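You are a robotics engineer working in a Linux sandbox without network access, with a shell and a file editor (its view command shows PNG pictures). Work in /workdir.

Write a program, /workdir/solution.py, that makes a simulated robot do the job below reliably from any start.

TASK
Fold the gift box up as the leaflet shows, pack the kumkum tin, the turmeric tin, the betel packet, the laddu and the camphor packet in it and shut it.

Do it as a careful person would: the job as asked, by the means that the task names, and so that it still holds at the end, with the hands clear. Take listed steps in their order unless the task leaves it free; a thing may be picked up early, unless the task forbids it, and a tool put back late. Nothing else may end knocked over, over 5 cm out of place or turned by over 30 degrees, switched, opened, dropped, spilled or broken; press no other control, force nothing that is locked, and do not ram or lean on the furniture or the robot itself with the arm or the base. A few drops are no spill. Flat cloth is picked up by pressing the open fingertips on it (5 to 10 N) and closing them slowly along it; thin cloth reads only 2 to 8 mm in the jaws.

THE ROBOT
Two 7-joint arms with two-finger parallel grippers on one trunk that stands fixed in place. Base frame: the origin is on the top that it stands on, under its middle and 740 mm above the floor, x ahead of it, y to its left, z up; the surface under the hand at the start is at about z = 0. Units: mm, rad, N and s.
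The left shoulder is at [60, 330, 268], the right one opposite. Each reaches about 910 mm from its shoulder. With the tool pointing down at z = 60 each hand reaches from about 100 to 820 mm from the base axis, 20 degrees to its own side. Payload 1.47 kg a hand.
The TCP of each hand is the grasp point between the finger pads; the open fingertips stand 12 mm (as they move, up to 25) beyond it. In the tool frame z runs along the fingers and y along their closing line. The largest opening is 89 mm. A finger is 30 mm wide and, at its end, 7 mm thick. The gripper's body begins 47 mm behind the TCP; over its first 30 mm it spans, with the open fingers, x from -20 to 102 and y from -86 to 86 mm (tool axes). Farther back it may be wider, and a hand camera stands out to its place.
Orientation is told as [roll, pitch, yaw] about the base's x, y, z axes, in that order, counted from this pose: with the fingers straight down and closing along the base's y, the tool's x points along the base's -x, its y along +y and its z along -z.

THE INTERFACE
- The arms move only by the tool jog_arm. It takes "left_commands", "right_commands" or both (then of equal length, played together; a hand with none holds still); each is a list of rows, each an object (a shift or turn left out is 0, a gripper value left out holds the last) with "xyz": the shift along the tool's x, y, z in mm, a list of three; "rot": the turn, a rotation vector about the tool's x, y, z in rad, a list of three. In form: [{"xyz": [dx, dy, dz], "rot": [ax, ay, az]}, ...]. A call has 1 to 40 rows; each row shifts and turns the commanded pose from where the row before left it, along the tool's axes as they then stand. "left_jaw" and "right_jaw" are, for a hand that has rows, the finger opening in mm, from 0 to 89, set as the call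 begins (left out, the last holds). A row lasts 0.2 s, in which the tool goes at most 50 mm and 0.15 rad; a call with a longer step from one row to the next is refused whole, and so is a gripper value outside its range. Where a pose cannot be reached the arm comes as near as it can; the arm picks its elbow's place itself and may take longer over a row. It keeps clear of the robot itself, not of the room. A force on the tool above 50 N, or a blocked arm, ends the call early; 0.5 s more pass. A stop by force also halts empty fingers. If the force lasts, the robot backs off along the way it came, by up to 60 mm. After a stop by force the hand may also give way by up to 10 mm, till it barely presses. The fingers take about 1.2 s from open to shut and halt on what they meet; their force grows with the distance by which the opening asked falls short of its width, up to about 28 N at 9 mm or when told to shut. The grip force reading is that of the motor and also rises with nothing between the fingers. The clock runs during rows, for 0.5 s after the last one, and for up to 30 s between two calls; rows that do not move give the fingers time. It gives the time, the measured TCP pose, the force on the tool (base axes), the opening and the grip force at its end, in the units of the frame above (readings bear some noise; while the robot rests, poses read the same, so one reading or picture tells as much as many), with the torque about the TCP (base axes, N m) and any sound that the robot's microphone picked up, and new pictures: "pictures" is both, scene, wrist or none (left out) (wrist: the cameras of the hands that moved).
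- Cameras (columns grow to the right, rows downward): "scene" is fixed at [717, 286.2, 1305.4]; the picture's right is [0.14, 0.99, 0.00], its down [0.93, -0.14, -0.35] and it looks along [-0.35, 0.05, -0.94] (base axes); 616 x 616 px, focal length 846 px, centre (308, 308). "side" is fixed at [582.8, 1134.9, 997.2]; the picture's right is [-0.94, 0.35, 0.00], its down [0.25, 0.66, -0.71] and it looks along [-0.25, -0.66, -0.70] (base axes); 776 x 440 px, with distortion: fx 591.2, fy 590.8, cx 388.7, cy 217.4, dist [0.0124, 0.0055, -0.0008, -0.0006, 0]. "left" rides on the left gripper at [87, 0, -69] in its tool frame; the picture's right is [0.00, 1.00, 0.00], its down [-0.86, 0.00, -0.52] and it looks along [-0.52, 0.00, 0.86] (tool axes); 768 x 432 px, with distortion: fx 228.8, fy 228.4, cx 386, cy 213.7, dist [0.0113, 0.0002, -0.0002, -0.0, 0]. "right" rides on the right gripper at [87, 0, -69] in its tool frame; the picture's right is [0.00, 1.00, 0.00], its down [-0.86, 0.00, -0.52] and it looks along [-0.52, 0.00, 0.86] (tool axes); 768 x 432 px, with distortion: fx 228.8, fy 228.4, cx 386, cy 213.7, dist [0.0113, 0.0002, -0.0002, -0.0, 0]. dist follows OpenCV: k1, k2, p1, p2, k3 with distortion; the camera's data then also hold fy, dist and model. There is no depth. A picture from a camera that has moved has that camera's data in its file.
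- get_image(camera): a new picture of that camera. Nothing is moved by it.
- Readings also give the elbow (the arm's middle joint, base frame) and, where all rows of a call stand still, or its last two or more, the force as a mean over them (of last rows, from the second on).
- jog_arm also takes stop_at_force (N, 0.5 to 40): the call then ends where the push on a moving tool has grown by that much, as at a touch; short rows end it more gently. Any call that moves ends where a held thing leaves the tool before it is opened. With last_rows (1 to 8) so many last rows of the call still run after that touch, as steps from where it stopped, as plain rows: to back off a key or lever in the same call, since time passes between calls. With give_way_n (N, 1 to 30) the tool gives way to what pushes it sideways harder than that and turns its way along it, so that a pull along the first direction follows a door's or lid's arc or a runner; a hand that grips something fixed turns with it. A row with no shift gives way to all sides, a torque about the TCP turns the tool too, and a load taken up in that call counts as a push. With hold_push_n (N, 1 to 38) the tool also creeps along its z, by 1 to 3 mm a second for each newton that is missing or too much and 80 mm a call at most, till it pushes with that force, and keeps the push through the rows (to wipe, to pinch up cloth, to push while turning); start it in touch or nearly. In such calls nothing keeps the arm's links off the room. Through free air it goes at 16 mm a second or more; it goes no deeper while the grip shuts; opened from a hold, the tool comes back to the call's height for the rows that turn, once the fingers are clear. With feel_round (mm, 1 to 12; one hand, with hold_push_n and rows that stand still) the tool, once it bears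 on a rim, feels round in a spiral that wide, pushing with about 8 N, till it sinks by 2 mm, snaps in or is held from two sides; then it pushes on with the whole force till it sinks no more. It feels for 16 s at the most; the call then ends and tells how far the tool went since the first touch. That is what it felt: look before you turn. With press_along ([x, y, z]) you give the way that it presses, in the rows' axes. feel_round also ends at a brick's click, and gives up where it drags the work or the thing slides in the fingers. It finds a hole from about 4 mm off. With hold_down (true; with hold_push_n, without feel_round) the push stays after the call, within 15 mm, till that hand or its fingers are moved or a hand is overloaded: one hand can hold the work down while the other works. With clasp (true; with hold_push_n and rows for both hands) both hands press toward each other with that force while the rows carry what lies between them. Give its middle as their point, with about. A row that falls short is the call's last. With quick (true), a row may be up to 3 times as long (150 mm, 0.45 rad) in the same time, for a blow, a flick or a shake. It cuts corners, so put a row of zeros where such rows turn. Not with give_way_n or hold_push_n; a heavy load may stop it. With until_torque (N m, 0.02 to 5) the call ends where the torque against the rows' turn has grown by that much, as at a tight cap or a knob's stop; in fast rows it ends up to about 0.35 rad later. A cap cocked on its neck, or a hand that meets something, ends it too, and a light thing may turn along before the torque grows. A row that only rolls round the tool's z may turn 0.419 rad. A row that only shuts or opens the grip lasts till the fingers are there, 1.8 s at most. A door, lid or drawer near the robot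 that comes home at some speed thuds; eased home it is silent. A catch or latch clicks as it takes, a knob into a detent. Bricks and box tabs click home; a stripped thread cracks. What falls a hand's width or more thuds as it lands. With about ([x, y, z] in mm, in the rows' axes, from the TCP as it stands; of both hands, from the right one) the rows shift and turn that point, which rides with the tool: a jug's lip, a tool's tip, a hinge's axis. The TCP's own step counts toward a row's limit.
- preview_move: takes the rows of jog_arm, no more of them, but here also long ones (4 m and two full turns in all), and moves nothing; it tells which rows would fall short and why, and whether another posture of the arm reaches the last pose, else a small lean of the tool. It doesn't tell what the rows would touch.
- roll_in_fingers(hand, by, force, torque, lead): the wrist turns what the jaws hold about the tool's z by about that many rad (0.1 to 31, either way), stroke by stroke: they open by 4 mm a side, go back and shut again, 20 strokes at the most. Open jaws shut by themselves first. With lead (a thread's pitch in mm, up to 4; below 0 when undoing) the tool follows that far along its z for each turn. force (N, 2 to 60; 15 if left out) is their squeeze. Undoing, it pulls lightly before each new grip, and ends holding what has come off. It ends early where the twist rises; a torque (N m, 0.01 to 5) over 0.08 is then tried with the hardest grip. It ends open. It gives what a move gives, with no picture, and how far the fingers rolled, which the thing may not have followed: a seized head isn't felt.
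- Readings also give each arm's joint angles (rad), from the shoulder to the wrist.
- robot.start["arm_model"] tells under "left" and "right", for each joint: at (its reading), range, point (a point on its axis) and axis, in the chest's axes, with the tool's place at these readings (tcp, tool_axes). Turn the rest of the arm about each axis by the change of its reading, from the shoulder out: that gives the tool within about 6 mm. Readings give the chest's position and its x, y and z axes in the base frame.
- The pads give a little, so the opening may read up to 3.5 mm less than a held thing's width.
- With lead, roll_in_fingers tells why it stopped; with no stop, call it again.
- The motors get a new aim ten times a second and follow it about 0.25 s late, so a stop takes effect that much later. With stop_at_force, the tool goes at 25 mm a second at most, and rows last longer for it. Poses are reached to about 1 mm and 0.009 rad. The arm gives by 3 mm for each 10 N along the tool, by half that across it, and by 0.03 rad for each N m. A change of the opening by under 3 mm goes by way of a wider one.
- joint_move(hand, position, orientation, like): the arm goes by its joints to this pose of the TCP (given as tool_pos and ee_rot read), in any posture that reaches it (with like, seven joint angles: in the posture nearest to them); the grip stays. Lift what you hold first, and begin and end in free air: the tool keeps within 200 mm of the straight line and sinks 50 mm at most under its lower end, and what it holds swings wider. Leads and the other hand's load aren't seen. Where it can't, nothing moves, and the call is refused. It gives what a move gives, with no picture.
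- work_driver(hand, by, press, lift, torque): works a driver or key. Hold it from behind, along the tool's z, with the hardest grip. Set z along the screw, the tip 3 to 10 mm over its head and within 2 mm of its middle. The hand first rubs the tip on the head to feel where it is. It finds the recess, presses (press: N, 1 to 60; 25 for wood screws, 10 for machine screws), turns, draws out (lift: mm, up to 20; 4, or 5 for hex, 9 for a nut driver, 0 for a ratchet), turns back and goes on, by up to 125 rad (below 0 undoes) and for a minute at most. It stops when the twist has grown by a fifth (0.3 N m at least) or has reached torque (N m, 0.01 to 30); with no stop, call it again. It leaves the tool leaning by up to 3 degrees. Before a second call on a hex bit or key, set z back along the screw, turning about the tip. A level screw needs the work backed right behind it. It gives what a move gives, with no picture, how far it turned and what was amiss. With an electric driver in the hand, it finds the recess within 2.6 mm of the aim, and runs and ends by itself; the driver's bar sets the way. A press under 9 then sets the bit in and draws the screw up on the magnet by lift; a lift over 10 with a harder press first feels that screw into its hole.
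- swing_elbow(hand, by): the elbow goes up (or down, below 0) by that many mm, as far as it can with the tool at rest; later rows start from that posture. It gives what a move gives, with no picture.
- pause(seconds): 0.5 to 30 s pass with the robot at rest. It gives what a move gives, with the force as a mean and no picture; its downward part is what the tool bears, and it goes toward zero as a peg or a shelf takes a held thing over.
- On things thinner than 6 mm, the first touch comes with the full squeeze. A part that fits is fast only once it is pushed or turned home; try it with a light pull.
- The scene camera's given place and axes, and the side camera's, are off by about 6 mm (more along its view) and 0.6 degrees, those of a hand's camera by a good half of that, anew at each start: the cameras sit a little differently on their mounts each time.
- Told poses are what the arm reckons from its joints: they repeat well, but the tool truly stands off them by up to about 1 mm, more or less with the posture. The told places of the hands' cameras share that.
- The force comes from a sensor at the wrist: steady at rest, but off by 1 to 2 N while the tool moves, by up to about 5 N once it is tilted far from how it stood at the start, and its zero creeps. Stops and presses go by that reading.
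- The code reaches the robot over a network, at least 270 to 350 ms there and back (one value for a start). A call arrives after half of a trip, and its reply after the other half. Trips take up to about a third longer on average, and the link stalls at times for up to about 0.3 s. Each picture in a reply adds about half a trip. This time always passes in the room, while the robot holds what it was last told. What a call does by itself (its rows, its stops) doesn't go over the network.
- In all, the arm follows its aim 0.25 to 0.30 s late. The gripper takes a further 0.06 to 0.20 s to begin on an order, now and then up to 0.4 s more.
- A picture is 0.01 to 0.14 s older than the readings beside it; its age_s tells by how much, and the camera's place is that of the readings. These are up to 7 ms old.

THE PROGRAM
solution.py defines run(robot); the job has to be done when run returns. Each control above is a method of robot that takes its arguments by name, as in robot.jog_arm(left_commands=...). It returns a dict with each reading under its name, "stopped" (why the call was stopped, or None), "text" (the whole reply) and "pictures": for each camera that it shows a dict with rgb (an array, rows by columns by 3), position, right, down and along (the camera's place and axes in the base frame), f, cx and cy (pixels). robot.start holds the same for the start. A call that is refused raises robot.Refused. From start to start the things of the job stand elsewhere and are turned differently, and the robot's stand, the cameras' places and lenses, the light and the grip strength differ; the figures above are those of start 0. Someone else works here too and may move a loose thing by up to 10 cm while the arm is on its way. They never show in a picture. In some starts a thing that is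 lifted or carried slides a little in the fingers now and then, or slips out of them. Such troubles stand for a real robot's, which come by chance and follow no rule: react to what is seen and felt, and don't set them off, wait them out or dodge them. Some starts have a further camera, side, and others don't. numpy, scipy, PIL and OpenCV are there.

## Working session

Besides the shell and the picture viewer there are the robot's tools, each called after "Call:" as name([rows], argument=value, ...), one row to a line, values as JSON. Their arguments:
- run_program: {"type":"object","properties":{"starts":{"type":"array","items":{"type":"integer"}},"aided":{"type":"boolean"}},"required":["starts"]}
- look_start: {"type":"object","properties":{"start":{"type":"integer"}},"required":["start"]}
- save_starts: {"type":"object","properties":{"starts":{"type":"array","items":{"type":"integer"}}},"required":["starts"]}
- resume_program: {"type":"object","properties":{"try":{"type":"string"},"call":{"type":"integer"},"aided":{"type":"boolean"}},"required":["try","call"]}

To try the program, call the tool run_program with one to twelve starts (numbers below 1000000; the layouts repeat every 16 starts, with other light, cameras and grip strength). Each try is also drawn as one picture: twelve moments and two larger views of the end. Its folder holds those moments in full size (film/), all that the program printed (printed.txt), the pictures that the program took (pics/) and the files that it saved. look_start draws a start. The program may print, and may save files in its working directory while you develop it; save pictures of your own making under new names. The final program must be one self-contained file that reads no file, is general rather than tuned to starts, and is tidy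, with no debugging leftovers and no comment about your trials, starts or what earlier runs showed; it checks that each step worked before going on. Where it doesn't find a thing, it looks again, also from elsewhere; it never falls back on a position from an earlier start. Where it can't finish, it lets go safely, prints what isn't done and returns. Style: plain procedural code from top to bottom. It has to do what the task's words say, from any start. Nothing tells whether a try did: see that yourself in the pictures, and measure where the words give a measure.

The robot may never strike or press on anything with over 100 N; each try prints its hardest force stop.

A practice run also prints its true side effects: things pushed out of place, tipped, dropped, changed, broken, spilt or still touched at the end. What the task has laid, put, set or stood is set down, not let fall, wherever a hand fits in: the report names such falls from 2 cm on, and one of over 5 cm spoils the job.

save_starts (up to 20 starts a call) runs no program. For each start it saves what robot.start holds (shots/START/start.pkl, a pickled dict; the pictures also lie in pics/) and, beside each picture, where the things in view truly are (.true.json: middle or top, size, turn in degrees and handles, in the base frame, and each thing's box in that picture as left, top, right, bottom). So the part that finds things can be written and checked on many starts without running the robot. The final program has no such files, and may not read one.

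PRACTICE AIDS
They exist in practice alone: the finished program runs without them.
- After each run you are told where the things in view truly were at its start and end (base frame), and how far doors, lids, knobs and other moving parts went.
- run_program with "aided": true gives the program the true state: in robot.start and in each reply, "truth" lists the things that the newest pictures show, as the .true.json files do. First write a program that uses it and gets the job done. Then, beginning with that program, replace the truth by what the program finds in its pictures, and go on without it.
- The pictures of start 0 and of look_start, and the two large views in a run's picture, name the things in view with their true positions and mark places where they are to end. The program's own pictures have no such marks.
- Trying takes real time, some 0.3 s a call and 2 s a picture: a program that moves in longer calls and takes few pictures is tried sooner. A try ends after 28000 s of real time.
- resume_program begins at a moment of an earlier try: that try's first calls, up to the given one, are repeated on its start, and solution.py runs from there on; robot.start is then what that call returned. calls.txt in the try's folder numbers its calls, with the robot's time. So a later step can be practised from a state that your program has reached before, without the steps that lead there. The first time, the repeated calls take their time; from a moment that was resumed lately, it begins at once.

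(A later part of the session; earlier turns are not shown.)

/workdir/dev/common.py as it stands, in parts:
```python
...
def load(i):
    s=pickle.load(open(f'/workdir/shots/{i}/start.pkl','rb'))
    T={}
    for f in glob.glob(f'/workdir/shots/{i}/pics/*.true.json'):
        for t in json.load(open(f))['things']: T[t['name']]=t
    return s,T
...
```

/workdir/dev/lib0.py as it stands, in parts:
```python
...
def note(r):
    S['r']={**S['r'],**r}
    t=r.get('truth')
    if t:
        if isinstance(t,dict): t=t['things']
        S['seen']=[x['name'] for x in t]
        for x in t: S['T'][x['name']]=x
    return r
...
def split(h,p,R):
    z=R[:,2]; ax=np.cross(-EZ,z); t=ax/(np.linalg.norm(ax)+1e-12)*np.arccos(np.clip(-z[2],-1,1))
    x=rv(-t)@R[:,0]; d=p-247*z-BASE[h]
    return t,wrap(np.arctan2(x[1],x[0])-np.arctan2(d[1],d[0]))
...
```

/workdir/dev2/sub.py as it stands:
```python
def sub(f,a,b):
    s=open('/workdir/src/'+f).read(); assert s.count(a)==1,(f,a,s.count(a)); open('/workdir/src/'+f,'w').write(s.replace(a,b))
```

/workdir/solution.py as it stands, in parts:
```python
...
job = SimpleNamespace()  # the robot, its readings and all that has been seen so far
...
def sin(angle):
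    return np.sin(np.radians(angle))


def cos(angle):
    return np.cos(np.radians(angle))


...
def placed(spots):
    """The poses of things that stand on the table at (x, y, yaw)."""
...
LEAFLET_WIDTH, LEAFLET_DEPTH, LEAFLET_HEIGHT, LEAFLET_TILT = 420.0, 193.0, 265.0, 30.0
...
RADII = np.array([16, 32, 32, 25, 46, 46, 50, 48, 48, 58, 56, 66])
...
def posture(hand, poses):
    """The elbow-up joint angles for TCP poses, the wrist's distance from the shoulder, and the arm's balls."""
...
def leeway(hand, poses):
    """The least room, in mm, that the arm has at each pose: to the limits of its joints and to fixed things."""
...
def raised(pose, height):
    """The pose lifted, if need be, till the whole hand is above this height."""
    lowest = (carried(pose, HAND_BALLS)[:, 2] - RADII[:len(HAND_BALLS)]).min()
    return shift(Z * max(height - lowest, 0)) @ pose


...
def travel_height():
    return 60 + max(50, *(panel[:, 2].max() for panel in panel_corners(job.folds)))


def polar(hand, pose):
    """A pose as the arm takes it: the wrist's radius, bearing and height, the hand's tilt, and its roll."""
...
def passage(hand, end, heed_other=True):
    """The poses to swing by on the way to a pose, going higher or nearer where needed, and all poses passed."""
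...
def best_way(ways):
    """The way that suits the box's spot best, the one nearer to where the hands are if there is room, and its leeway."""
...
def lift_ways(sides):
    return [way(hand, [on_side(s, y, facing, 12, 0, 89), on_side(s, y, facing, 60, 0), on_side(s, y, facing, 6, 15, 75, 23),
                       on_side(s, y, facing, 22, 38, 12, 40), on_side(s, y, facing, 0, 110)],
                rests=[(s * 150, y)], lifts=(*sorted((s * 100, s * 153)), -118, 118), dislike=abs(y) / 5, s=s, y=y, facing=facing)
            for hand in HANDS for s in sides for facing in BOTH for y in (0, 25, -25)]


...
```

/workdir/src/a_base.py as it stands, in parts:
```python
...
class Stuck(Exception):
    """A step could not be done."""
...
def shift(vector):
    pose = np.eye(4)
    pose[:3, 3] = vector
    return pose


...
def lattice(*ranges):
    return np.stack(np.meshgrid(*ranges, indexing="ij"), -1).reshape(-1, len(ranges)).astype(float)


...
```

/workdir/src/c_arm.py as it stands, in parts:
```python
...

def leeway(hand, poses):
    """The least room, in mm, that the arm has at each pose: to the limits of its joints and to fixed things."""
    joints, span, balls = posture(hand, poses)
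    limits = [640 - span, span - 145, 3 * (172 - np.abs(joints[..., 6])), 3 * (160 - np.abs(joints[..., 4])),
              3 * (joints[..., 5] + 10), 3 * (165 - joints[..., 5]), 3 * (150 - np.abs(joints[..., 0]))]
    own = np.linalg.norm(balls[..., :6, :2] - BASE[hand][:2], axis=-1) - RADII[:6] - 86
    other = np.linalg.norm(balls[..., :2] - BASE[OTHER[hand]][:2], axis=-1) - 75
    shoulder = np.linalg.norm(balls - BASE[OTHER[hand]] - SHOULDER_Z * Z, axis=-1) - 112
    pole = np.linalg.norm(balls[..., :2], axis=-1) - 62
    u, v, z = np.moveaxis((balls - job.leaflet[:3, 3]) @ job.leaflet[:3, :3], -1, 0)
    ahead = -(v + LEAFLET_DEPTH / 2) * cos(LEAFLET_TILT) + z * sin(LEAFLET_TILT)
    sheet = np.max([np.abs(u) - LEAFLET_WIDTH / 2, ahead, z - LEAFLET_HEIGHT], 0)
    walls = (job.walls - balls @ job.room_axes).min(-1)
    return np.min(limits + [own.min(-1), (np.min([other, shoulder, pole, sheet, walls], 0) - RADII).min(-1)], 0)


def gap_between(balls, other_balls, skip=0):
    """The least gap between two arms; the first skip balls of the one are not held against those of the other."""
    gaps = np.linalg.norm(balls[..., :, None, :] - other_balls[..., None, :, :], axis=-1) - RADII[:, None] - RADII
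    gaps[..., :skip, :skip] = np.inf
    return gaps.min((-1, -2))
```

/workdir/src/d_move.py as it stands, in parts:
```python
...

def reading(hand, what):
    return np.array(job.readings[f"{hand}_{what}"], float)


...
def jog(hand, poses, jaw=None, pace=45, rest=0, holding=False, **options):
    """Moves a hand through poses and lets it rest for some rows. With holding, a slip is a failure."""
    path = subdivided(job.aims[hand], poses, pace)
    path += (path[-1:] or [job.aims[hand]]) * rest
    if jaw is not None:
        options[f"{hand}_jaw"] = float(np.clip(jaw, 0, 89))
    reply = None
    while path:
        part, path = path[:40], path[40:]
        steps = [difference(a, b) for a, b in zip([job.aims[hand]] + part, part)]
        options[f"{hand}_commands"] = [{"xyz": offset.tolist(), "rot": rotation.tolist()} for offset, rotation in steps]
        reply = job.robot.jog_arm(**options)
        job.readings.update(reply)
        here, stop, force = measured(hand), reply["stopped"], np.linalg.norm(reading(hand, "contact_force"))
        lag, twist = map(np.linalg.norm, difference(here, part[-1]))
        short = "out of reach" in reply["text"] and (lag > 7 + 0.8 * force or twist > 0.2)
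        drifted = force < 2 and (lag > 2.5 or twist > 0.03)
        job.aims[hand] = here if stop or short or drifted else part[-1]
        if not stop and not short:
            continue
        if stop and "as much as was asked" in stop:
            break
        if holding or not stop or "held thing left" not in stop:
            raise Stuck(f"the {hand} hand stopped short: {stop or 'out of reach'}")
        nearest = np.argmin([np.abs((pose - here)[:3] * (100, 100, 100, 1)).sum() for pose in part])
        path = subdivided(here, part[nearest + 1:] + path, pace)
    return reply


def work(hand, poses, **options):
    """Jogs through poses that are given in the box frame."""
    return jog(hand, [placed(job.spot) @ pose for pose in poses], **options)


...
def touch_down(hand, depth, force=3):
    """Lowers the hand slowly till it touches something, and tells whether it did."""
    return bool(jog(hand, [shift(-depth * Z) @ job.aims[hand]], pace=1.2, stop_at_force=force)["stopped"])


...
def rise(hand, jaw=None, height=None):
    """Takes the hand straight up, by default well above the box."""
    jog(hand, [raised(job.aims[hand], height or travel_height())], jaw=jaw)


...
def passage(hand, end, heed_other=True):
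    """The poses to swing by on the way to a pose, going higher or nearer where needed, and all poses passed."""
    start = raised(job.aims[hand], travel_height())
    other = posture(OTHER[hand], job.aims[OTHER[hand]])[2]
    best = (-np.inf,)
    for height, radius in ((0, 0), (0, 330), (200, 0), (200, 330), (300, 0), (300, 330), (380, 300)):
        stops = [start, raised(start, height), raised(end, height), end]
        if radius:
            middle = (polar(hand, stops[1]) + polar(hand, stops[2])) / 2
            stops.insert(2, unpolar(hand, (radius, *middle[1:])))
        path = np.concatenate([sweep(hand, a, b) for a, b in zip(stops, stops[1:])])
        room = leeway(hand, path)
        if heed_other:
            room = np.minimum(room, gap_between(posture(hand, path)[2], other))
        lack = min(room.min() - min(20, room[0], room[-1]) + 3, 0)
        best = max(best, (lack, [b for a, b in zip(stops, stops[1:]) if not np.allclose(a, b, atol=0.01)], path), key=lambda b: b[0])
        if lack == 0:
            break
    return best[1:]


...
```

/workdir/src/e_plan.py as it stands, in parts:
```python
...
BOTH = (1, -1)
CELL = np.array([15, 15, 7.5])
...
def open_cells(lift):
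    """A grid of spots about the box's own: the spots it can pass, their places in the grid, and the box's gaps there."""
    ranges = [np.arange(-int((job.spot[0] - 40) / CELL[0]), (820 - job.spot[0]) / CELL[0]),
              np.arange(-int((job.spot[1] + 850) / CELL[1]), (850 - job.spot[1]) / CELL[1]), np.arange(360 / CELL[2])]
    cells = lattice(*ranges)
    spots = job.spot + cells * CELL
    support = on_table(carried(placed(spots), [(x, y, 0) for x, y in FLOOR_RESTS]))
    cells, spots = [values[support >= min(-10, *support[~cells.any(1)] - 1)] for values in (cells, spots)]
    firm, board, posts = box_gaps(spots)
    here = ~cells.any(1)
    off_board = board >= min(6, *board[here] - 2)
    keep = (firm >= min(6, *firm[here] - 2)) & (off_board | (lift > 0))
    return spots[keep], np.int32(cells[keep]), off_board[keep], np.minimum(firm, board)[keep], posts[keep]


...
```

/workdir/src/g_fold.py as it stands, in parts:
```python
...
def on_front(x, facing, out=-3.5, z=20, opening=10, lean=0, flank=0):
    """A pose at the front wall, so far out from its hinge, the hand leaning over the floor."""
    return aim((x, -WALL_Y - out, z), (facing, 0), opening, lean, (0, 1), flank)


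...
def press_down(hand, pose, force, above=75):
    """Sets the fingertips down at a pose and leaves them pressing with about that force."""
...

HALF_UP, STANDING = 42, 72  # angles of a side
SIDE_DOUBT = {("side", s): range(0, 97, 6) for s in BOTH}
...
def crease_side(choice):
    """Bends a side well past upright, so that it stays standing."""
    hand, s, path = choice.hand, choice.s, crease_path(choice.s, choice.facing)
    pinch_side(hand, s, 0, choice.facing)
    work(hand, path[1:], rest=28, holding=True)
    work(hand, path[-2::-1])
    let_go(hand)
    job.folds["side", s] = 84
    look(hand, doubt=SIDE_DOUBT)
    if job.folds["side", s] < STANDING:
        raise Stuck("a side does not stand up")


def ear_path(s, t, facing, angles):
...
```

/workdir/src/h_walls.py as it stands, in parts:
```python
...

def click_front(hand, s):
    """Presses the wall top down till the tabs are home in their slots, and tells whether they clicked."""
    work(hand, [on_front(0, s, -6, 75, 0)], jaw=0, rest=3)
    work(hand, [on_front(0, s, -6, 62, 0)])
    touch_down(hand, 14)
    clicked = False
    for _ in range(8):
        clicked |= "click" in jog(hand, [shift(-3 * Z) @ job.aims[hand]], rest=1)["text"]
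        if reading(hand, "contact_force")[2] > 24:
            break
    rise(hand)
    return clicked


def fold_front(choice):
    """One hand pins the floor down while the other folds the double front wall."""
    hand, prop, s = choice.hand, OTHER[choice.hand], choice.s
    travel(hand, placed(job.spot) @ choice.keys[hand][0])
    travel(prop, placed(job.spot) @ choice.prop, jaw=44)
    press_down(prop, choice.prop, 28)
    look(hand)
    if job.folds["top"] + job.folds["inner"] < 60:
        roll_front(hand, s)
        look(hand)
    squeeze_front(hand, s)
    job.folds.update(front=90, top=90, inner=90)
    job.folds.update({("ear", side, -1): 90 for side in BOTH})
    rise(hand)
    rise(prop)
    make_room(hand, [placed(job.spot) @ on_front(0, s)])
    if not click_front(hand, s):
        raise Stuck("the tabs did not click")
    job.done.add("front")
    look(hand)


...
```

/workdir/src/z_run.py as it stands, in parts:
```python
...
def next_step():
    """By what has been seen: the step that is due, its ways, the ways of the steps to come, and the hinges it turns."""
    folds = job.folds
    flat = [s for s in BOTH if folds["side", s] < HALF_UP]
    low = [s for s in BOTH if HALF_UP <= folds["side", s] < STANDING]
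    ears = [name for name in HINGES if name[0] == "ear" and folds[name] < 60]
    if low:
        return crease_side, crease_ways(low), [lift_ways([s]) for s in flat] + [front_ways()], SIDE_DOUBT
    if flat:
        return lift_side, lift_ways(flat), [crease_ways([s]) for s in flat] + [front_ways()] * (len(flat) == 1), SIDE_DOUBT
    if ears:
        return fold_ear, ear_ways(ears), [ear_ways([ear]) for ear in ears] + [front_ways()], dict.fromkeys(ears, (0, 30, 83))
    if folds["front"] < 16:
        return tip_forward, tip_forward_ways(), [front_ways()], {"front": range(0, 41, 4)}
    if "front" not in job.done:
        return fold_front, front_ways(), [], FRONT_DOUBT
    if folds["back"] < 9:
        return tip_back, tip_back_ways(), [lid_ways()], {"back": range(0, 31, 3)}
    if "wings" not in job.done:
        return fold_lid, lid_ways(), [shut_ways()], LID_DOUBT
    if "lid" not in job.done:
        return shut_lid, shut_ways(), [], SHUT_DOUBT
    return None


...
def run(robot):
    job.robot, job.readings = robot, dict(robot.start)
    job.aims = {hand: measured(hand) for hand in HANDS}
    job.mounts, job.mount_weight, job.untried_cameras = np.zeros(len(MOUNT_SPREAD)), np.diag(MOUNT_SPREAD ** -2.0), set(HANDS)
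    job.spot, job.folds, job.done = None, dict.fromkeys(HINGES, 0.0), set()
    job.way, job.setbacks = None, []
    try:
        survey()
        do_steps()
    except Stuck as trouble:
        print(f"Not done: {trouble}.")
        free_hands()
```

```bash
cd /workdir; cat > /tmp/t1.py <<'E'
import pickle,numpy as np,glob
exec(open('/workdir/runs/090_start2/solution.py').read().split('# ======== development hook')[0])
np.set_printoptions(precision=0,suppress=True,linewidth=200)
vars(job).update(pickle.load(open('/workdir/runs/090_start2/state_0.pkl','rb')))
job.setbacks=[]
c,room=best_way(lift_ways([1,-1])); print(c.hand,c.s,c.y,c.facing,room)
end=raised(placed(job.spot)@c.keys[c.hand][0],travel_height())
stops,path=passage(c.hand,end,False)
print([s[:3,3] for s in stops]); balls=posture(c.hand,path)[2]
u, v, z = np.moveaxis((balls - job.leaflet[:3, 3]) @ job.leaflet[:3, :3], -1, 0)
ahead = -(v + LEAFLET_DEPTH / 2) * cos(LEAFLET_TILT) + z * sin(LEAFLET_TILT)
sheet = np.max([np.abs(u) - LEAFLET_WIDTH / 2, ahead, z - LEAFLET_HEIGHT], 0)-RADII
for p,s,l in list(zip(path,sheet,leeway(c.hand,path)))[10:28]: print(p[:3,3],polar(c.hand,p)[[0,1,5]],s.min().round(),s.argmin(),l.round())
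E
python3 /tmp/t1.py; ls runs/090_start2/film; head -12 runs/090_start2/calls.txt
```

```text
left 1 25 1 -0.060385420728010786
[array([ 187., -182.,  134.])]
[ 69. 730. 319.] [400.  89.  91.] 399.0 11 -114.0
[ 69. 730. 319.] [400.  89.  91.] 399.0 11 -114.0
[166. 727. 303.] [411.  75.  90.] 399.0 11 -111.0
[263. 700. 288.] [421.  61.  90.] 399.0 11 -82.0
[352. 649. 273.] [432.  48.  89.] 332.0 7 -44.0
[428. 576. 257.] [443.  34.  89.] 272.0 7 14.0
[486. 486. 242.] [453.  20.  88.] 218.0 7 95.0
[521. 381. 226.] [464.   6.  87.] 119.0 5 99.0
[530. 269. 211.] [474.  -7.  87.] 12.0 1 12.0
[512. 155. 196.] [485. -21.  86.] 2.0 1 2.0
[467.  47. 180.] [496. -35.  85.] 38.0 3 38.0
[395. -50. 165.] [506. -49.  85.] 82.0 3 82.0
[ 300. -128.  149.] [517. -62.  84.] 149.0 3 100.0
[ 187. -182.  134.] [527. -76.  83.] 236.0 3 28.0
[ 187. -182.  134.] [527. -76.  83.] 236.0 3 28.0
[ 187. -182.  134.] [527. -76.  83.] 236.0 3 28.0
[ 187. -182.  134.] [527. -76.  83.] 236.0 3 28.0
[ 187. -182.  134.] [527. -76.  83.] 236.0 3 28.0
00_0s.png
01_7s.png
02_7s.png
03_15s.png
04_15s.png
05_23s.png
06_23s.png
07_27s.png
08_27s.png
09_28s.png
10_28s.png
11_29s.png
1 7.4 s joint_move
2 9.7 s joint_move
3 11.9 s joint_move
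4 14.8 s joint_move
5 15.2 s get_image
6 18.6 s joint_move
7 18.9 s get_image
8 23.3 s joint_move
9 23.6 s get_image
10 26.6 s joint_move
11 27.0 s get_image
12 28.5 s get_image
```

```bash
cd /workdir; cat > /tmp/p2.py <<'E'
exec(open('/workdir/dev2/sub.py').read())
sub('c_arm.py','''def leeway(hand, poses):
    """The least room, in mm, that the arm has at each pose: to the limits of its joints and to fixed things."""''','''def margins(hand, poses):
    """The arm's room at each pose, in mm: to the limits of its joints, to the robot, to the leaflet and to the walls."""''')
sub('c_arm.py','''    return np.min(limits + [own.min(-1), (np.min([other, shoulder, pole, sheet, walls], 0) - RADII).min(-1)], 0)
''','''    robot = np.minimum(own.min(-1), (np.min([other, shoulder, pole], 0) - RADII).min(-1))
    return np.array([np.min(limits, 0), robot, (sheet - RADII).min(-1), (walls - RADII).min(-1)])


def leeway(hand, poses):
    return margins(hand, poses).min(0)
''')
sub('d_move.py','''    for height, radius in ((0, 0), (0, 330), (200, 0), (200, 330), (300, 0), (300, 330), (380, 300)):''','''    for height, radius in ((0, 0), (0, 330), (220, 0), (220, 330), (330, 0), (330, 330), (400, 300)):''')
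sub('d_move.py','''        room = leeway(hand, path)
        if heed_other:
            room = np.minimum(room, gap_between(posture(hand, path)[2], other))
        lack = min(room.min() - min(20, room[0], room[-1]) + 3, 0)
''','''        balls = posture(hand, path)[2]
        room = np.vstack([margins(hand, path), gap_between(balls, other) * heed_other]).T
        run = np.linalg.norm(np.diff(balls, axis=0, prepend=balls[:1]), axis=-1).max(1, keepdims=True).cumsum(0)
        wanted = np.minimum(np.minimum(room[0] + run / 6, room[-1] + (run[-1] - run) / 6), (8, 12, 55, 15, 20 * heed_other))
        lack = np.minimum((room - wanted).min(0) + 3, 0).sum()
''')
sub('d_move.py','''        job.readings.update(reply)
        here, stop''','''        note(reply)
        here, stop''')
sub('d_move.py','''        job.readings.update(reply)
        job.aims[hand] = measured''','''        note(reply)
        job.aims[hand] = measured''')
sub('d_move.py','''def reading(hand, what):''','''def note(reply):
    job.readings.update(reply)
    job.clicks += sum(line.count("click") for line in reply["text"].splitlines() if "heard" in line)


def reading(hand, what):''')
sub('h_walls.py','''    """Presses the wall top down till the tabs are home in their slots, and tells whether they clicked."""
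    work(hand, [on_front(0, s, -6, 75, 0)], jaw=0, rest=3)
    work(hand, [on_front(0, s, -6, 62, 0)])
    touch_down(hand, 14)
    clicked = False
    for _ in range(8):
        clicked |= "click" in jog(hand, [shift(-3 * Z) @ job.aims[hand]], rest=1)["text"]
        if reading(hand, "contact_force")[2] > 24:
            break
    rise(hand)
    return clicked
''','''    """Presses the wall top down, in the middle and if need be near its ends, till both tabs have clicked home."""
    for x in (0, 55, -55):
        work(hand, [on_front(x, s, -5, 75, 0)], jaw=0, rest=3)
        press_down(hand, on_front(x, s, -5, 57, 0), 24)
        rise(hand, height=70)
        if job.clicks >= 2:
            return rise(hand)
    raise Stuck("the tabs did not click")
''')
sub('h_walls.py','''    if not click_front(hand, s):
        raise Stuck("the tabs did not click")
''','''    click_front(hand, s)
''')
sub('z_run.py','job.way, job.setbacks = None, []','job.way, job.setbacks, job.clicks = None, [], 0')
sub('z_run.py','''    low = [s for s in BOTH if HALF_UP <= folds["side", s] < STANDING]''','''    low = [s for s in BOTH if s not in flat and ("side", s) not in job.done]''')
sub('g_fold.py','''        raise Stuck("a side does not stand up")
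''','''        raise Stuck("a side does not stand up")
    job.done.add(("side", s))
''')
sub('g_fold.py','HALF_UP, STANDING = 42, 72','HALF_UP, STANDING = 42, 76')
sub('e_plan.py','''    ranges = [np.arange(-int((job.spot[0] - 40) / CELL[0]), (820 - job.spot[0]) / CELL[0]),
              np.arange(-int((job.spot[1] + 850) / CELL[1]), (850 - job.spot[1]) / CELL[1]), np.arange(360 / CELL[2])]
    cells = lattice(*ranges)
''','''    first, last = np.int32(((40, -850) - job.spot[:2]) / CELL[:2]), np.int32(((820, 850) - job.spot[:2]) / CELL[:2])
    cells = lattice(*[range(min(a, 0), max(b, 0) + 1) for a, b in zip(first, last)], np.arange(360 / CELL[2]))
''')
E
python3 /tmp/p2.py; dev2/build.sh dev; grep -n "heard" -B2 -A2 runs/090_start9/printed.txt | head; cat dev2/mock.py | head -60
```

```text
1581 solution.py
251-  266 545s r fold_front/click_front tip [  0.4 -57.9  74.4] F [ 0.2  0.2 -0.4] w 0.0 g 20.3 
252-  267 546s r fold_front/click_front tip [  0.4 -58.   61. ] F [ 0.4 -0.5 -0.2] w 0.0 g 20.8 
253:  268 548s r click_front/touch_down tip [  0.6 -57.3  55. ] F [ 0.4 -0.1 -0.2] w 0.0 g 22.3 stopped in row 9 (right hand): the force on the tool changed heard: click, click
254-  269 550s r fold_front/click_front tip [  0.7 -56.8  54.6] F [-0.3 -2.1  5.9] w 0.0 g 21.6 
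255-  270 551s r fold_front/click_front tip [  0.7 -56.1  54.4] F [ 0.4 -2.   9.6] w 0.0 g 22.0 
import sys,time,pickle,glob
exec(''.join(open(f).read() for f in sorted(glob.glob('src/*.py')))+open('dev2/draw.py').read())
np.set_printoptions(precision=0,suppress=True,linewidth=200)
M=pickle.load(open('dev/layouts.pkl','rb'))
log=[]
def approach(c):
    job.aims[c.hand]=raised(placed(job.spot)@c.keys[c.hand][0],110); return True
def move_box(g,route,lift):
    log.append('%s(%s%s n%d>%s)'%('CARRY' if lift else 'move',g.hand[0],g.at[:2],len(route),np.array([*route[-1][:2],wrap(route[-1][2])]))); job.spot=route[-1]
    if g.at=='side': job.folds['side',g.s]=max(job.folds['side',g.s],50)
def mk(name,upd):
    def f(c):
        log.append('%s:%s%.0f'%(name,c.hand[0],way_leeway(c,job.spot[None])[0])); job.folds.update(upd(c)); shots.append((job.spot,dict(job.folds),name))
        job.done|={'FRONT':{'front'},'LID':{'wings'},'SHUT':{'lid'}}.get(name,set())
        if name=='ear':
            b=placed(job.spot)@turn(Z,c.s*c.t*7,(c.s*SIDE_X,c.t*61,0)); job.spot=np.array([*b[:2,3],heading(b[:3,0])])
    return f
lift_side=mk('lift',lambda c:{('side',c.s):28}); crease_side=mk('crease',lambda c:{('side',c.s):85}); fold_ear=mk('ear',lambda c:{('ear',c.s,c.t):83})
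tip_forward=mk('tipf',lambda c:{'front':24}); fold_front=mk('FRONT',lambda c:dict(front=90,top=90,inner=90)); tip_back=mk('tipb',lambda c:{'back':15})
fold_lid=mk('LID',lambda c:{'back':37,'lid':8,'flap':58,('wing',1):97,('wing',-1):97}); shut_lid=mk('SHUT',lambda c:{})
def free_hands(): raise Stuck('no room')
for i in map(int,sys.argv[1:]):
    m=M[i]; map_room(m['leaflet'],m['bearing'],m['board'],m['box']); t=time.time(); log=[]; shots=[]
    job.spot,job.folds=m['box'].copy(),dict.fromkeys(HINGES,0.); job.aims={h:unpolar(h,(300,0,570,0,0,0)) for h in HANDS}
    job.done,job.setbacks,job.way=set(),[],None
    try: do_steps()
    except Stuck as e: log.append('STUCK %s'%e)
    print(i,'t%.0f'%(time.time()-t),' '.join(log),flush=True)
```

Call:
run_program(starts=[9,2,6], aided=true)

```text
start 9: the program ran to its end; ended at 957 s after 510 calls; force stops 0; side effects: none; picture: runs/091_start9/film.png
truly, at the start (base frame, mm): gift box middle [259.0, -12.0, 2.0], turned 70.0 degrees; kumkum tin middle [186.0, -224.0, 19.0], turned -106.0 degrees; gift box inside top [257.0, -11.0, 3.0], turned 70.0 degrees; turmeric tin middle [186.0, -307.0, 19.0], turned -102.0 degrees; betel packet middle [342.0, -236.0, 19.0], turned -94.0 degrees; laddu middle [262.0, -272.0, 24.0], turned -98.0 degrees; camphor packet middle [337.0, -323.0, 19.0], turned -90.0 degrees; gift box inner wall middle [397.0, -62.0, 2.0], turned to -0.0 degrees (shut 90.0, open 0.0); gift box wall top middle [370.0, -52.0, 2.0], turned to -0.0 degrees (shut 90.0, open 0.0); gift box front wall middle [343.0, -43.0, 2.0], turned to -0.0 degrees (shut 90.0, open 0.0); gift box right front ear middle [387.0, 77.0, 2.0], turned to -0.0 degrees (shut 90.0, open 0.0); gift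 box left front ear middle [300.0, -162.0, 2.0], turned to -0.0 degrees (shut 90.0, open 0.0); gift box right side middle [302.0, 108.0, 2.0], turned to 0.0 degrees (shut 90.0, open 0.0); gift box left side middle [215.0, -131.0, 2.0], turned to 0.0 degrees (shut 90.0, open 0.0); purple felt board middle [262.0, -272.0, 5.0], turned -96.0 degrees; gift box back wall middle [174.0, 19.0, 2.0], turned to -0.0 degrees (shut 90.0, open 0.0)
truly, at the end (base frame, mm): gift box middle [316.0, -25.0, 2.0], turned -108.0 degrees; kumkum tin middle [186.0, -228.0, 19.0], turned -107.0 degrees; gift box inside top [318.0, -25.0, 4.0], turned -108.0 degrees; turmeric tin middle [185.0, -310.0, 19.0], turned -103.0 degrees; betel packet middle [341.0, -243.0, 19.0], turned -94.0 degrees; laddu middle [261.0, -277.0, 24.0], turned -99.0 degrees; camphor packet middle [335.0, -329.0, 19.0], turned -90.0 degrees; gift box inner wall middle [246.0, -1.0, 59.0], turned to 72.2 degrees (shut 90.0, open 0.0); gift box left front ear middle [280.0, 68.0, 31.0], turned to 83.8 degrees (shut 90.0, open 0.0); gift box wall top middle [224.0, 6.0, 45.0], turned to 33.1 degrees (shut 90.0, open 0.0); gift box front wall middle [240.0, 1.0, 22.0], turned to 50.2 degrees (shut 90.0, open 0.0); gift box left side middle [350.0, 76.0, 27.0], turned to 81.3 degrees (shut 90.0, open 0.0); gift box left back ear middle [401.0, 29.0, 31.0], turned to 85.5 degrees (shut 90.0, open 0.0); gift box right front ear middle [233.0, -75.0, 31.0], turned to 84.3 degrees (shut 90.0, open 0.0); gift box right side middle [284.0, -123.0, 29.0], turned to 85.0 degrees (shut 90.0, open 0.0); gift box right back ear middle [353.0, -116.0, 31.0], turned to 84.8 degrees (shut 90.0, open 0.0)
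truly, parts that move: gift box inner wall turns from 90 (shut) to 0 (open) degrees: -0 at the start, -0 to 120.6 on the way, 72.2 at the end; gift box wall top turns from 90 (shut) to 0 (open) degrees: -0 at the start, -0 to 59.2 on the way, 33.1 at the end; gift box front wall turns from 90 (shut) to 0 (open) degrees: -0 at the start, -0 to 91.5 on the way, 50.2 at the end; gift box right front ear turns from 90 (shut) to 0 (open) degrees: -0 at the start, -19.1 to 147.9 on the way, 84.3 at the end; gift box left front ear turns from 90 (shut) to 0 (open) degrees: -0 at the start, -8.2 to 147.3 on the way, 83.8 at the end; gift box right side turns from 90 (shut) to 0 (open) degrees: 0 at the start, 0 to 144.8 on the way, 85 at the end; gift box left side turns from 90 (shut) to 0 (open) degrees: 0 at the start, 0 to 138.5 on the way, 81.3 at the end; gift box back wall turns from 90 (shut) to 0 (open) degrees: -0 at the start, -1.9 to 3.8 on the way, -0.8 at the end
1 g 0.1 
  486 919s r travel/rise tip [ 38.5  33.1 114. ] F [-0.2  0.3 -0.5] w 43.1 g 0.2 
  487 921s r travel/swing tip [186.  130.3 306.4] F [-0.   0.4 -0.9] w 43.1 g 0.0 
  488 923s l fold_front/click_front tip [ -0.2 -58.2  74.3] F [-0.2 -0.3  0. ] w 0.0 g 21.2 
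  489 924s l click_front/press_down tip [ -0.3 -58.2  61.9] F [-0.2  0.   2. ] w 0.0 g 21.3 
  490 926s l press_down/touch_down tip [ -0.3 -58.2  61.6] F [-0.1 -0.1  1.6] w 0.0 g 21.7 stopped in row 4 (left hand): the force on the tool changed 
  491 927s l click_front/press_down tip [ -0.3 -56.8  58.5] F [-0.6  0.4  6.5] w 0.0 g 21.8 
  492 929s l click_front/press_down tip [  0.1 -55.8  53.9] F [-1.4  1.4  9.1] w 0.0 g 21.8 
  493 931s l click_front/press_down tip [ -0.1 -55.4  53.1] F [-4.7 -4.  24.9] w 0.0 g 22.6 
  494 932s l click_front/rise tip [ -0.6 -58.7  69. ] F [-0.5  0.3 -0.2] w 0.0 g 21.4 
  495 934s l fold_front/click_front tip [ 55.  -59.2  74.2] F [-0.7 -0.1 -0.2] w 0.0 g 21.3 
  496 935s l click_front/press_down tip [ 55.1 -59.4  62. ] F [-0.9  0.   1.2] w 0.0 g 21.2 
  497 937s l press_down/touch_down tip [ 54.9 -59.   61.8] F [-0.6  0.2  1.1] w 0.0 g 20.9 stopped in row 3 (left hand): the force on the tool changed 
  498 939s l click_front/press_down tip [ 55.1 -57.1  59.5] F [-1.6  1.   4.3] w 0.0 g 21.1 
  499 940s l click_front/press_down tip [ 55.1 -56.8  53.3] F [-1.6  1.3  8.9] w 0.0 g 21.3 
  500 942s l click_front/press_down tip [ 55.1 -56.3  52.9] F [-5.  -4.3 24.2] w 0.0 g 22.0 
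  501 943s l click_front/rise tip [ 54.7 -59.6  68.5] F [ 0.  -0.3  0.3] w 0.0 g 21.1 
  502 946s l fold_front/click_front tip [-54.9 -58.6  74.1] F [-0.3  0.4 -0.2] w 0.0 g 21.1 
  503 947s l click_front/press_down tip [-55.1 -58.3  62.5] F [0.2 0.2 2.6] w 0.0 g 21.8 
  504 948s l press_down/touch_down tip [-55.4 -58.   62.3] F [-0.1  0.1  1.5] w 0.0 g 21.1 stopped in row 3 (left hand): the force on the tool changed 
  505 950s l click_front/press_down tip [-55.  -57.1  58.6] F [-1.2  0.5  6.1] w 0.0 g 21.5 
  506 952s l click_front/press_down tip [-54.7 -56.1  53.6] F [-0.5  1.1  9.3] w 0.0 g 21.7 
  507 954s l click_front/press_down tip [-54.7 -55.6  53.2] F [-3.7 -2.8 23.5] w 0.0 g 21.8 
  508 955s l click_front/rise tip [-55.2 -58.7  68.7] F [-0.3 -0.  -0.2] w 0.0 g 21.4 
Not done: the tabs did not click.
  509 956s l free_hands/let_go tip [-55.1 -58.8  69.2] F [-0.6 -0.   0. ] w 0.0 g 21.9 
  510 957s l let_go/rise tip [-55.  -58.5 114.4] F [-0.2 -0.4 -0.2] w 0.0 g 21.8 
END 510 957s

start 2: the program ran to its end; ended at 881 s after 460 calls; force stops 1, the hardest at 50 N; side effects: none; picture: runs/091_start2/film.png
truly, at the start (base frame, mm): gift box middle [147.0, -74.0, 2.0], turned -82.0 degrees; kumkum tin middle [243.0, 262.0, 19.0], turned 7.0 degrees; gift box inside top [149.0, -74.0, 3.0], turned -82.0 degrees; turmeric tin middle [319.0, 294.0, 19.0], turned 11.0 degrees; betel packet middle [195.0, 411.0, 19.0], turned 19.0 degrees; laddu middle [258.0, 351.0, 24.0], turned 15.0 degrees; camphor packet middle [277.0, 440.0, 19.0], turned 23.0 degrees; gift box leaflet middle [545.0, 6.0, 133.0], turned -89.0 degrees; gift box lid flap middle [399.0, -40.0, 2.0], turned to 0.0 degrees (shut 90.0, open 0.0); gift box left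 lid wing middle [308.0, 64.0, 2.0], turned to 0.0 degrees (shut 90.0, open 0.0); gift box lid middle [320.0, -51.0, 2.0], turned to -0.0 degrees (shut 90.0, open 0.0); gift box left back ear middle [219.0, 64.0, 2.0], turned to 0.0 degrees (shut 90.0, open 0.0); gift box back wall middle [236.0, -62.0, 2.0], turned to -0.0 degrees (shut 90.0, open 0.0); gift box right lid wing middle [338.0, -165.0, 2.0], turned to 0.0 degrees (shut 90.0, open 0.0); gift box left side middle [131.0, 52.0, 2.0], turned to 0.0 degrees (shut 90.0, open 0.0); gift box right back ear middle [253.0, -188.0, 2.0], turned to 0.0 degrees (shut 90.0, open 0.0)
truly, at the end (base frame, mm): gift box middle [315.0, -116.0, 2.0], turned 9.0 degrees; kumkum tin middle [243.0, 262.0, 19.0], turned 7.0 degrees; gift box inside top [315.0, -115.0, 3.0], turned 9.0 degrees; turmeric tin middle [319.0, 294.0, 19.0], turned 11.0 degrees; betel packet middle [195.0, 411.0, 19.0], turned 19.0 degrees; laddu middle [258.0, 351.0, 24.0], turned 15.0 degrees; camphor packet middle [277.0, 440.0, 19.0], turned 23.0 degrees; gift box lid middle [314.0, -109.0, 53.0], turned to 91.9 degrees (shut 90.0, open 0.0); gift box back wall middle [305.0, -52.0, 27.0], turned to 87.6 degrees (shut 90.0, open 0.0); gift box wall top middle [324.0, -177.0, 53.0], turned to 84.4 degrees (shut 90.0, open 0.0); gift box lid flap middle [323.0, -169.0, 32.0], turned to 87.7 degrees (shut 90.0, open 0.0); gift box left back ear middle [233.0, -67.0, 27.0], turned to 89.4 degrees (shut 90.0, open 0.0); gift box right back ear middle [378.0, -45.0, 27.0], turned to 89.4 degrees (shut 90.0, open 0.0); gift box inner wall middle [323.0, -173.0, 28.0], turned to 94.7 degrees (shut 90.0, open 0.0); gift box left lid wing middle [219.0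, -127.0, 34.0], turned to 92.3 degrees (shut 90.0, open 0.0); gift box front wall middle [325.0, -180.0, 27.0], turned to 89.5 degrees (shut 90.0, open 0.0)
truly, parts that move: gift box lid flap turns from 90 (shut) to 0 (open) degrees: 0 at the start, -1.3 to 115 on the way, 87.7 at the end; gift box left lid wing turns from 90 (shut) to 0 (open) degrees: 0 at the start, 0 to 162.5 on the way, 92.3 at the end; gift box lid turns from 90 (shut) to 0 (open) degrees: -0 at the start, -1.6 to 91.9 on the way, 91.9 at the end; gift box left back ear turns from 90 (shut) to 0 (open) degrees: 0 at the start, -19.1 to 148.8 on the way, 89.4 at the end; gift box back wall turns from 90 (shut) to 0 (open) degrees: -0 at the start, -1.8 to 90.5 on the way, 87.6 at the end; gift box right lid wing turns from 90 (shut) to 0 (open) degrees: 0 at the start, 0 to 161.1 on the way, 91.5 at the end; gift box left side turns from 90 (shut) to 0 (open) degrees: 0 at the start, 0 to 144.6 on the way, 89 at the end; gift box right back ear turns from 90 (shut) to 0 (open) degrees: 0 at the start, -15.6 to 149.3 on the way, 89.4 at the end
 28.2 
  434 836s r prepare/move_box tip [-55.7 -21.1  19.4] F [-0.   0.4 -0.1] w 9.6 g 27.9 
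  435 838s r move_box/let_go tip [ -0.3 -60.3  19.9] F [-0.4  0.1  0. ] w 35.6 g 0.1 
  436 840s r let_go/rise tip [ -0.5 -60.7 212.1] F [-0.4 -0.   0.4] w 35.6 g 0.1 
LOOK 438 ['s', 'r'] [ 316.3 -115.1    8.8] err [ 1.6 -4.4 -0.2] share 0.92 hits 212 cpu 0.3 fr=93/90 to=89/84 in=90/95 ba=37 li=4 fl=54/59 s+=94/89 w+=98 e++=85/85 e+-=89/90 s-=91/89 w-=95 e-+=86/85 e--=89/90
  439 843s r travel/swing tip [ -39.3 -211.6  305.3] F [-0.3 -0.1  0.3] w 35.6 g 0.0 
  440 845s l travel/swing tip [  0.  218.1 211.9] F [ 0.1 -0.6  0.2] w 35.6 g 0.2 
LOOK 442 ['s', 'l'] [ 311.9 -114.8    8.6] err [-2.7 -3.4 -0.4] share 0.92 hits 262 cpu 0.3 fr=93/90 to=89/84 in=90/95 ba=37/40 li=4/0 fl=54/59 s+=90 w+=97/92 e++=85/85 e+-=87 s-=94 w-=97/92 e-+=86/85 e--=87/90
WAY 442 room 44 {'hand': 'left', 'dislike': 0}
  443 848s l travel/rise tip [  3.4 217.1 211.7] F [ 0.  -0.6  0. ] w 0.0 g 19.8 
  444 849s l travel/swing tip [  0.8 226.1 211.7] F [-0.2 -0.7  0. ] w 0.0 g 19.8 
  445 850s l do_steps/shut_lid tip [ -0.  225.6  79.5] F [ 0.  -0.6  0.1] w 0.0 g 20.2 
  446 852s r travel/rise tip [ -34.1 -212.9  305.3] F [-0.5  0.2  0.1] w 0.0 g 20.1 
  447 854s r travel/swing tip [ -0.  -88.  211.2] F [-0.7  0.1  0.5] w 0.0 g 19.8 
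  448 857s r do_steps/shut_lid tip [  0.3 -79.9  34.3] F [-0.2  0.3 -0.1] w 0.0 g 20.3 
  449 859s l do_steps/shut_lid tip [  0.  130.5 134.6] F [ 0.   0.  -0.1] w 0.0 g 22.0 
  450 861s l do_steps/shut_lid tip [  0.1  75.7 106.6] F [0.1 0.7 0.2] w 0.0 g 22.0 
  451 863s l do_steps/shut_lid tip [ 0.3 54.8 97.6] F [0.7 2.  2.5] w 0.0 g 22.2 
  452 866s l do_steps/shut_lid tip [ 0.2 32.3 74.1] F [1.  0.4 2.5] w 0.0 g 21.9 
  453 867s r do_steps/shut_lid tip [  -0.  -107.2   80.4] F [-0.4  0.3  0.4] w 0.0 g 19.9 
  454 871s r do_steps/shut_lid tip [ -0.2 -65.6  56.7] F [-1.4 -1.7  0.5] w 0.0 g 22.5 
  455 873s l do_steps/shut_lid tip [ 0.1 29.4 68.1] F [-1.4  3.6  5.6] w 0.0 g 22.7 
  456 875s r do_steps/shut_lid tip [  -0.2 -104.9  140.1] F [-0.7  0.3  0.1] w 0.0 g 20.2 
  457 878s l do_steps/shut_lid tip [-0.  26.9 56.7] F [-0.5  0.3  3.4] w 0.0 g 21.6 
  458 880s l shut_lid/rise tip [ -0.6  30.9 114.4] F [-0.4 -0.   0. ] w 0.0 g 20.0 
LOOK 460 ['s', 'r'] [ 312.6 -117.1    8.5] err [-2.6 -0.7 -0.5] share 0.84 hits 246 cpu 0.8 fr=89/90 to=89/84 in=90/95 ba=87/88 li=92/92 fl=90/88 s+=88 w+=97/92 e++=84/89 e+-=83/90 s-=95/89 w-=97/92 e-+=86/89 e--=87/90
END 460 880s

start 6: the program ran to its end; ended at 402 s after 204 calls; force stops 0; side effects: gift box right side is still touched; picture: runs/091_start6/film.png
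truly, at the start (base frame, mm): gift box middle [587.0, 462.0, 2.0], turned -127.0 degrees; kumkum tin middle [439.0, 122.0, 19.0], turned 19.0 degrees; gift box inside top [588.0, 461.0, 3.0], turned -127.0 degrees; turmeric tin middle [507.0, 169.0, 19.0], turned 23.0 degrees; betel packet middle [360.0, 256.0, 19.0], turned 31.0 degrees; laddu middle [435.0, 211.0, 24.0], turned 27.0 degrees; camphor packet middle [434.0, 302.0, 19.0], turned 35.0 degrees; gift box right front ear middle [439.0, 415.0, 2.0], turned to -0.0 degrees (shut 90.0, open 0.0); gift box inner wall middle [470.0, 551.0, 2.0], turned to -0.0 degrees (shut 90.0, open 0.0); gift box wall top middle [492.0, 534.0, 2.0], turned to -0.0 degrees (shut 90.0, open 0.0); gift box front wall middle [515.0, 516.0, 2.0], turned to -0.0 degrees (shut 90.0, open 0.0); gift box right side middle [510.0, 361.0, 2.0], turned to 0.0 degrees (shut 90.0, open 0.0); gift box left front ear middle [592.0, 618.0, 2.0], turned to -0.0 degrees (shut 90.0, open 0.0); gift box leaflet middle [459.0, 803.0, 133.0], turned 36.0 degrees; purple felt board middle [435.0, 211.0, 5.0], turned 29.0 degrees; gift box right back ear middle [582.0, 307.0, 2.0], turned to 0.0 degrees (shut 90.0, open 0.0)
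truly, at the end (base frame, mm): gift box middle [504.0, 157.0, 186.0], turned -142.0 degrees; kumkum tin middle [439.0, 122.0, 19.0], turned 19.0 degrees; gift box inside top [505.0, 157.0, 187.0], turned -142.0 degrees; turmeric tin middle [507.0, 169.0, 19.0], turned 23.0 degrees; betel packet middle [360.0, 256.0, 19.0], turned 31.0 degrees; laddu middle [435.0, 211.0, 24.0], turned 27.0 degrees; camphor packet middle [434.0, 302.0, 19.0], turned 35.0 degrees; gift box right side middle [449.0, 115.0, 286.0], turned to 43.9 degrees (shut 90.0, open 0.0); gift box right back ear middle [511.0, 82.0, 285.0], turned to 84.5 degrees (shut 90.0, open 0.0); gift box right front ear middle [433.0, 183.0, 285.0], turned to 84.1 degrees (shut 90.0, open 0.0); gift box front wall middle [455.0, 231.0, 193.0], turned to 22.8 degrees (shut 90.0, open 0.0); gift box back wall middle [559.0, 87.0, 186.0], turned to -0.4 degrees (shut 90.0, open 0.0); gift box wall top middle [445.0, 257.0, 200.0], turned to 1.3 degrees (shut 90.0, open 0.0); gift box right lid wing middle [550.0, -31.0, 270.0], turned to 0.4 degrees (shut 90.0, open 0.0); gift box inner wall middle [436.0, 282.0, 208.0], turned to 0.5 degrees (shut 90.0, open 0.0); gift box left front ear middle [521.0, 252.0, 150.0], turned to 83.6 degrees (shut 90.0, open 0.0)
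truly, parts that move: gift box right front ear turns from 90 (shut) to 0 (open) degrees: -0 at the start, -19.1 to 149.7 on the way, 84.1 at the end; gift box inner wall turns from 90 (shut) to 0 (open) degrees: -0 at the start, -0 to 0.5 on the way, 0.5 at the end; gift box wall top turns from 90 (shut) to 0 (open) degrees: -0 at the start, -0 to 1.4 on the way, 1.3 at the end; gift box front wall turns from 90 (shut) to 0 (open) degrees: -0 at the start, -0 to 49.4 on the way, 22.8 at the end; gift box right side turns from 90 (shut) to 0 (open) degrees: 0 at the start, 0 to 144.8 on the way, 43.9 at the end; gift box left front ear turns from 90 (shut) to 0 (open) degrees: -0 at the start, -22.2 to 148.1 on the way, 83.6 at the end; gift box right back ear turns from 90 (shut) to 0 (open) degrees: 0 at the start, -19.3 to 149.9 on the way, 84.5 at the end; gift box left side turns from 90 (shut) to 0 (open) degrees: 0 at the start, 0 to 144.2 on the way, 84.6 at the end
['s', 'l'] [ 596.3  452.3 -126.3] err [-0.4  0.1 -0.3] share 0.93 hits 249 cpu 0.4 s+=88/85 e++=89/84 e+-=85 s-=89/85 e-+=83/84 e--=83/81
STATE 182 354s tip_forward
  183 358s l travel/swing tip [-101.6  -37.9  112.3] F [-0.2 -0.6  0.1] w 30.0 g 0.0 
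LOOK 185 ['s', 'l'] [ 595.3  451.7 -126.6] err [ 0.7 -0.4 -0.6] share 0.93 hits 180 cpu 0.3 s+=88 e++=89/84 e+-=86/85 s-=87/85 e-+=83/84 e--=83/81
WAY 185 room 42 {'hand': 'left', 'dislike': 0, 's': -1}
  186 361s l tip_forward/pinch_side tip [-104.8  -38.1   74.9] F [-0.2 -0.3 -0.3] w 42.1 g 0.0 
  187 363s l tip_forward/pinch_side tip [-105.3  -37.6   13.7] F [-0.1 -0.5 -0.2] w 42.1 g 0.0 
  188 365s l pinch_side/pinch tip [-101.4  -37.6   13.6] F [-0.3 -0.2 -0.1] w 2.7 g 24.9 
  189 369s l do_steps/tip_forward tip [-102.2  -58.    30.3] F [-1.  -0.1  2.4] w 2.7 g 25.4 
  190 371s l do_steps/tip_forward tip [-102.9  -38.8   14.3] F [ 0.3 -0.7  2. ] w 2.7 g 24.6 
  191 373s l tip_forward/let_go tip [-101.9  -37.8   14.7] F [-0.4 -0.3  0. ] w 40.2 g 0.1 
  192 374s l let_go/rise tip [-101.4  -38.5  111.8] F [-0.3  0.  -0.7] w 40.2 g 0.1 
LOOK 194 ['s', 'l'] [ 594.7  451.6 -126.8] err [ 0.5  0.  -0.8] share 0.90 hits 174 cpu 0.4 fr=24/23 s+=88 e++=90/84 e+-=84/84 s-=87/85 e-+=83/84 e--=83/84
STATE 194 374s fold_front
PLAN lift 0 room -39 cpu 2.3 ('left', 'side', 1, 1, 23, array([ 594.7,  451.6, -126.8]), array([309.7, 406.6, -59.3]))
PLAN lift 260 room 37 cpu 7.0 ('left', 'side', 1, 1, 37, array([ 594.7,  451.6, -126.8]), array([ 294.7,  -58.4, -126.8]))
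  195 387s l travel/swing tip [102.1   0.1 112.6] F [-0.5 -0.3 -0.6] w 40.2 g 0.0 
LOOK 197 ['s', 'l'] [ 595.1  450.7 -126.5] err [ 1.   0.9 -0.5] share 0.93 hits 230 cpu 0.3 fr=24/23 s+=90/85 e++=90/84 e+-=84/84 s-=85 e-+=83/84 e--=85/84
  198 390s l move_box/pinch_side tip [103.8   0.   75.1] F [-0.1 -0.3 -0.2] w 42.1 g 0.1 
  199 391s l move_box/pinch_side tip [103.6   0.2  18. ] F [-0.8 -0.3  0.3] w 42.1 g 0.1 
  200 393s l pinch_side/pinch tip [101.3  -0.3  18.1] F [-0.1  0.1  0.1] w 2.7 g 24.7 
  201 400s l prepare/move_box tip [356.7  82.7 276.7] F [-6.8  1.2 -1.3] w 2.7 g 24.8  left hand out of reach, approached as far as the arm can: row 31 (row 31: the arm would meet the other arm; sh
Trying again, as the left hand stopped short: out of reach.
LOOK 204 ['s', 'l', 'r'] [482.9  47.8 201.5] err [ 83.8  73.1 -16.5] share 0.06 hits 19 cpu 4.4 fr=-0/23 s+=90/44 e++=90/84 e+-=84/84 s-=85 e-+=83/84 e--=85/84
Not done: the box cannot be made out.
END 204 400s
```

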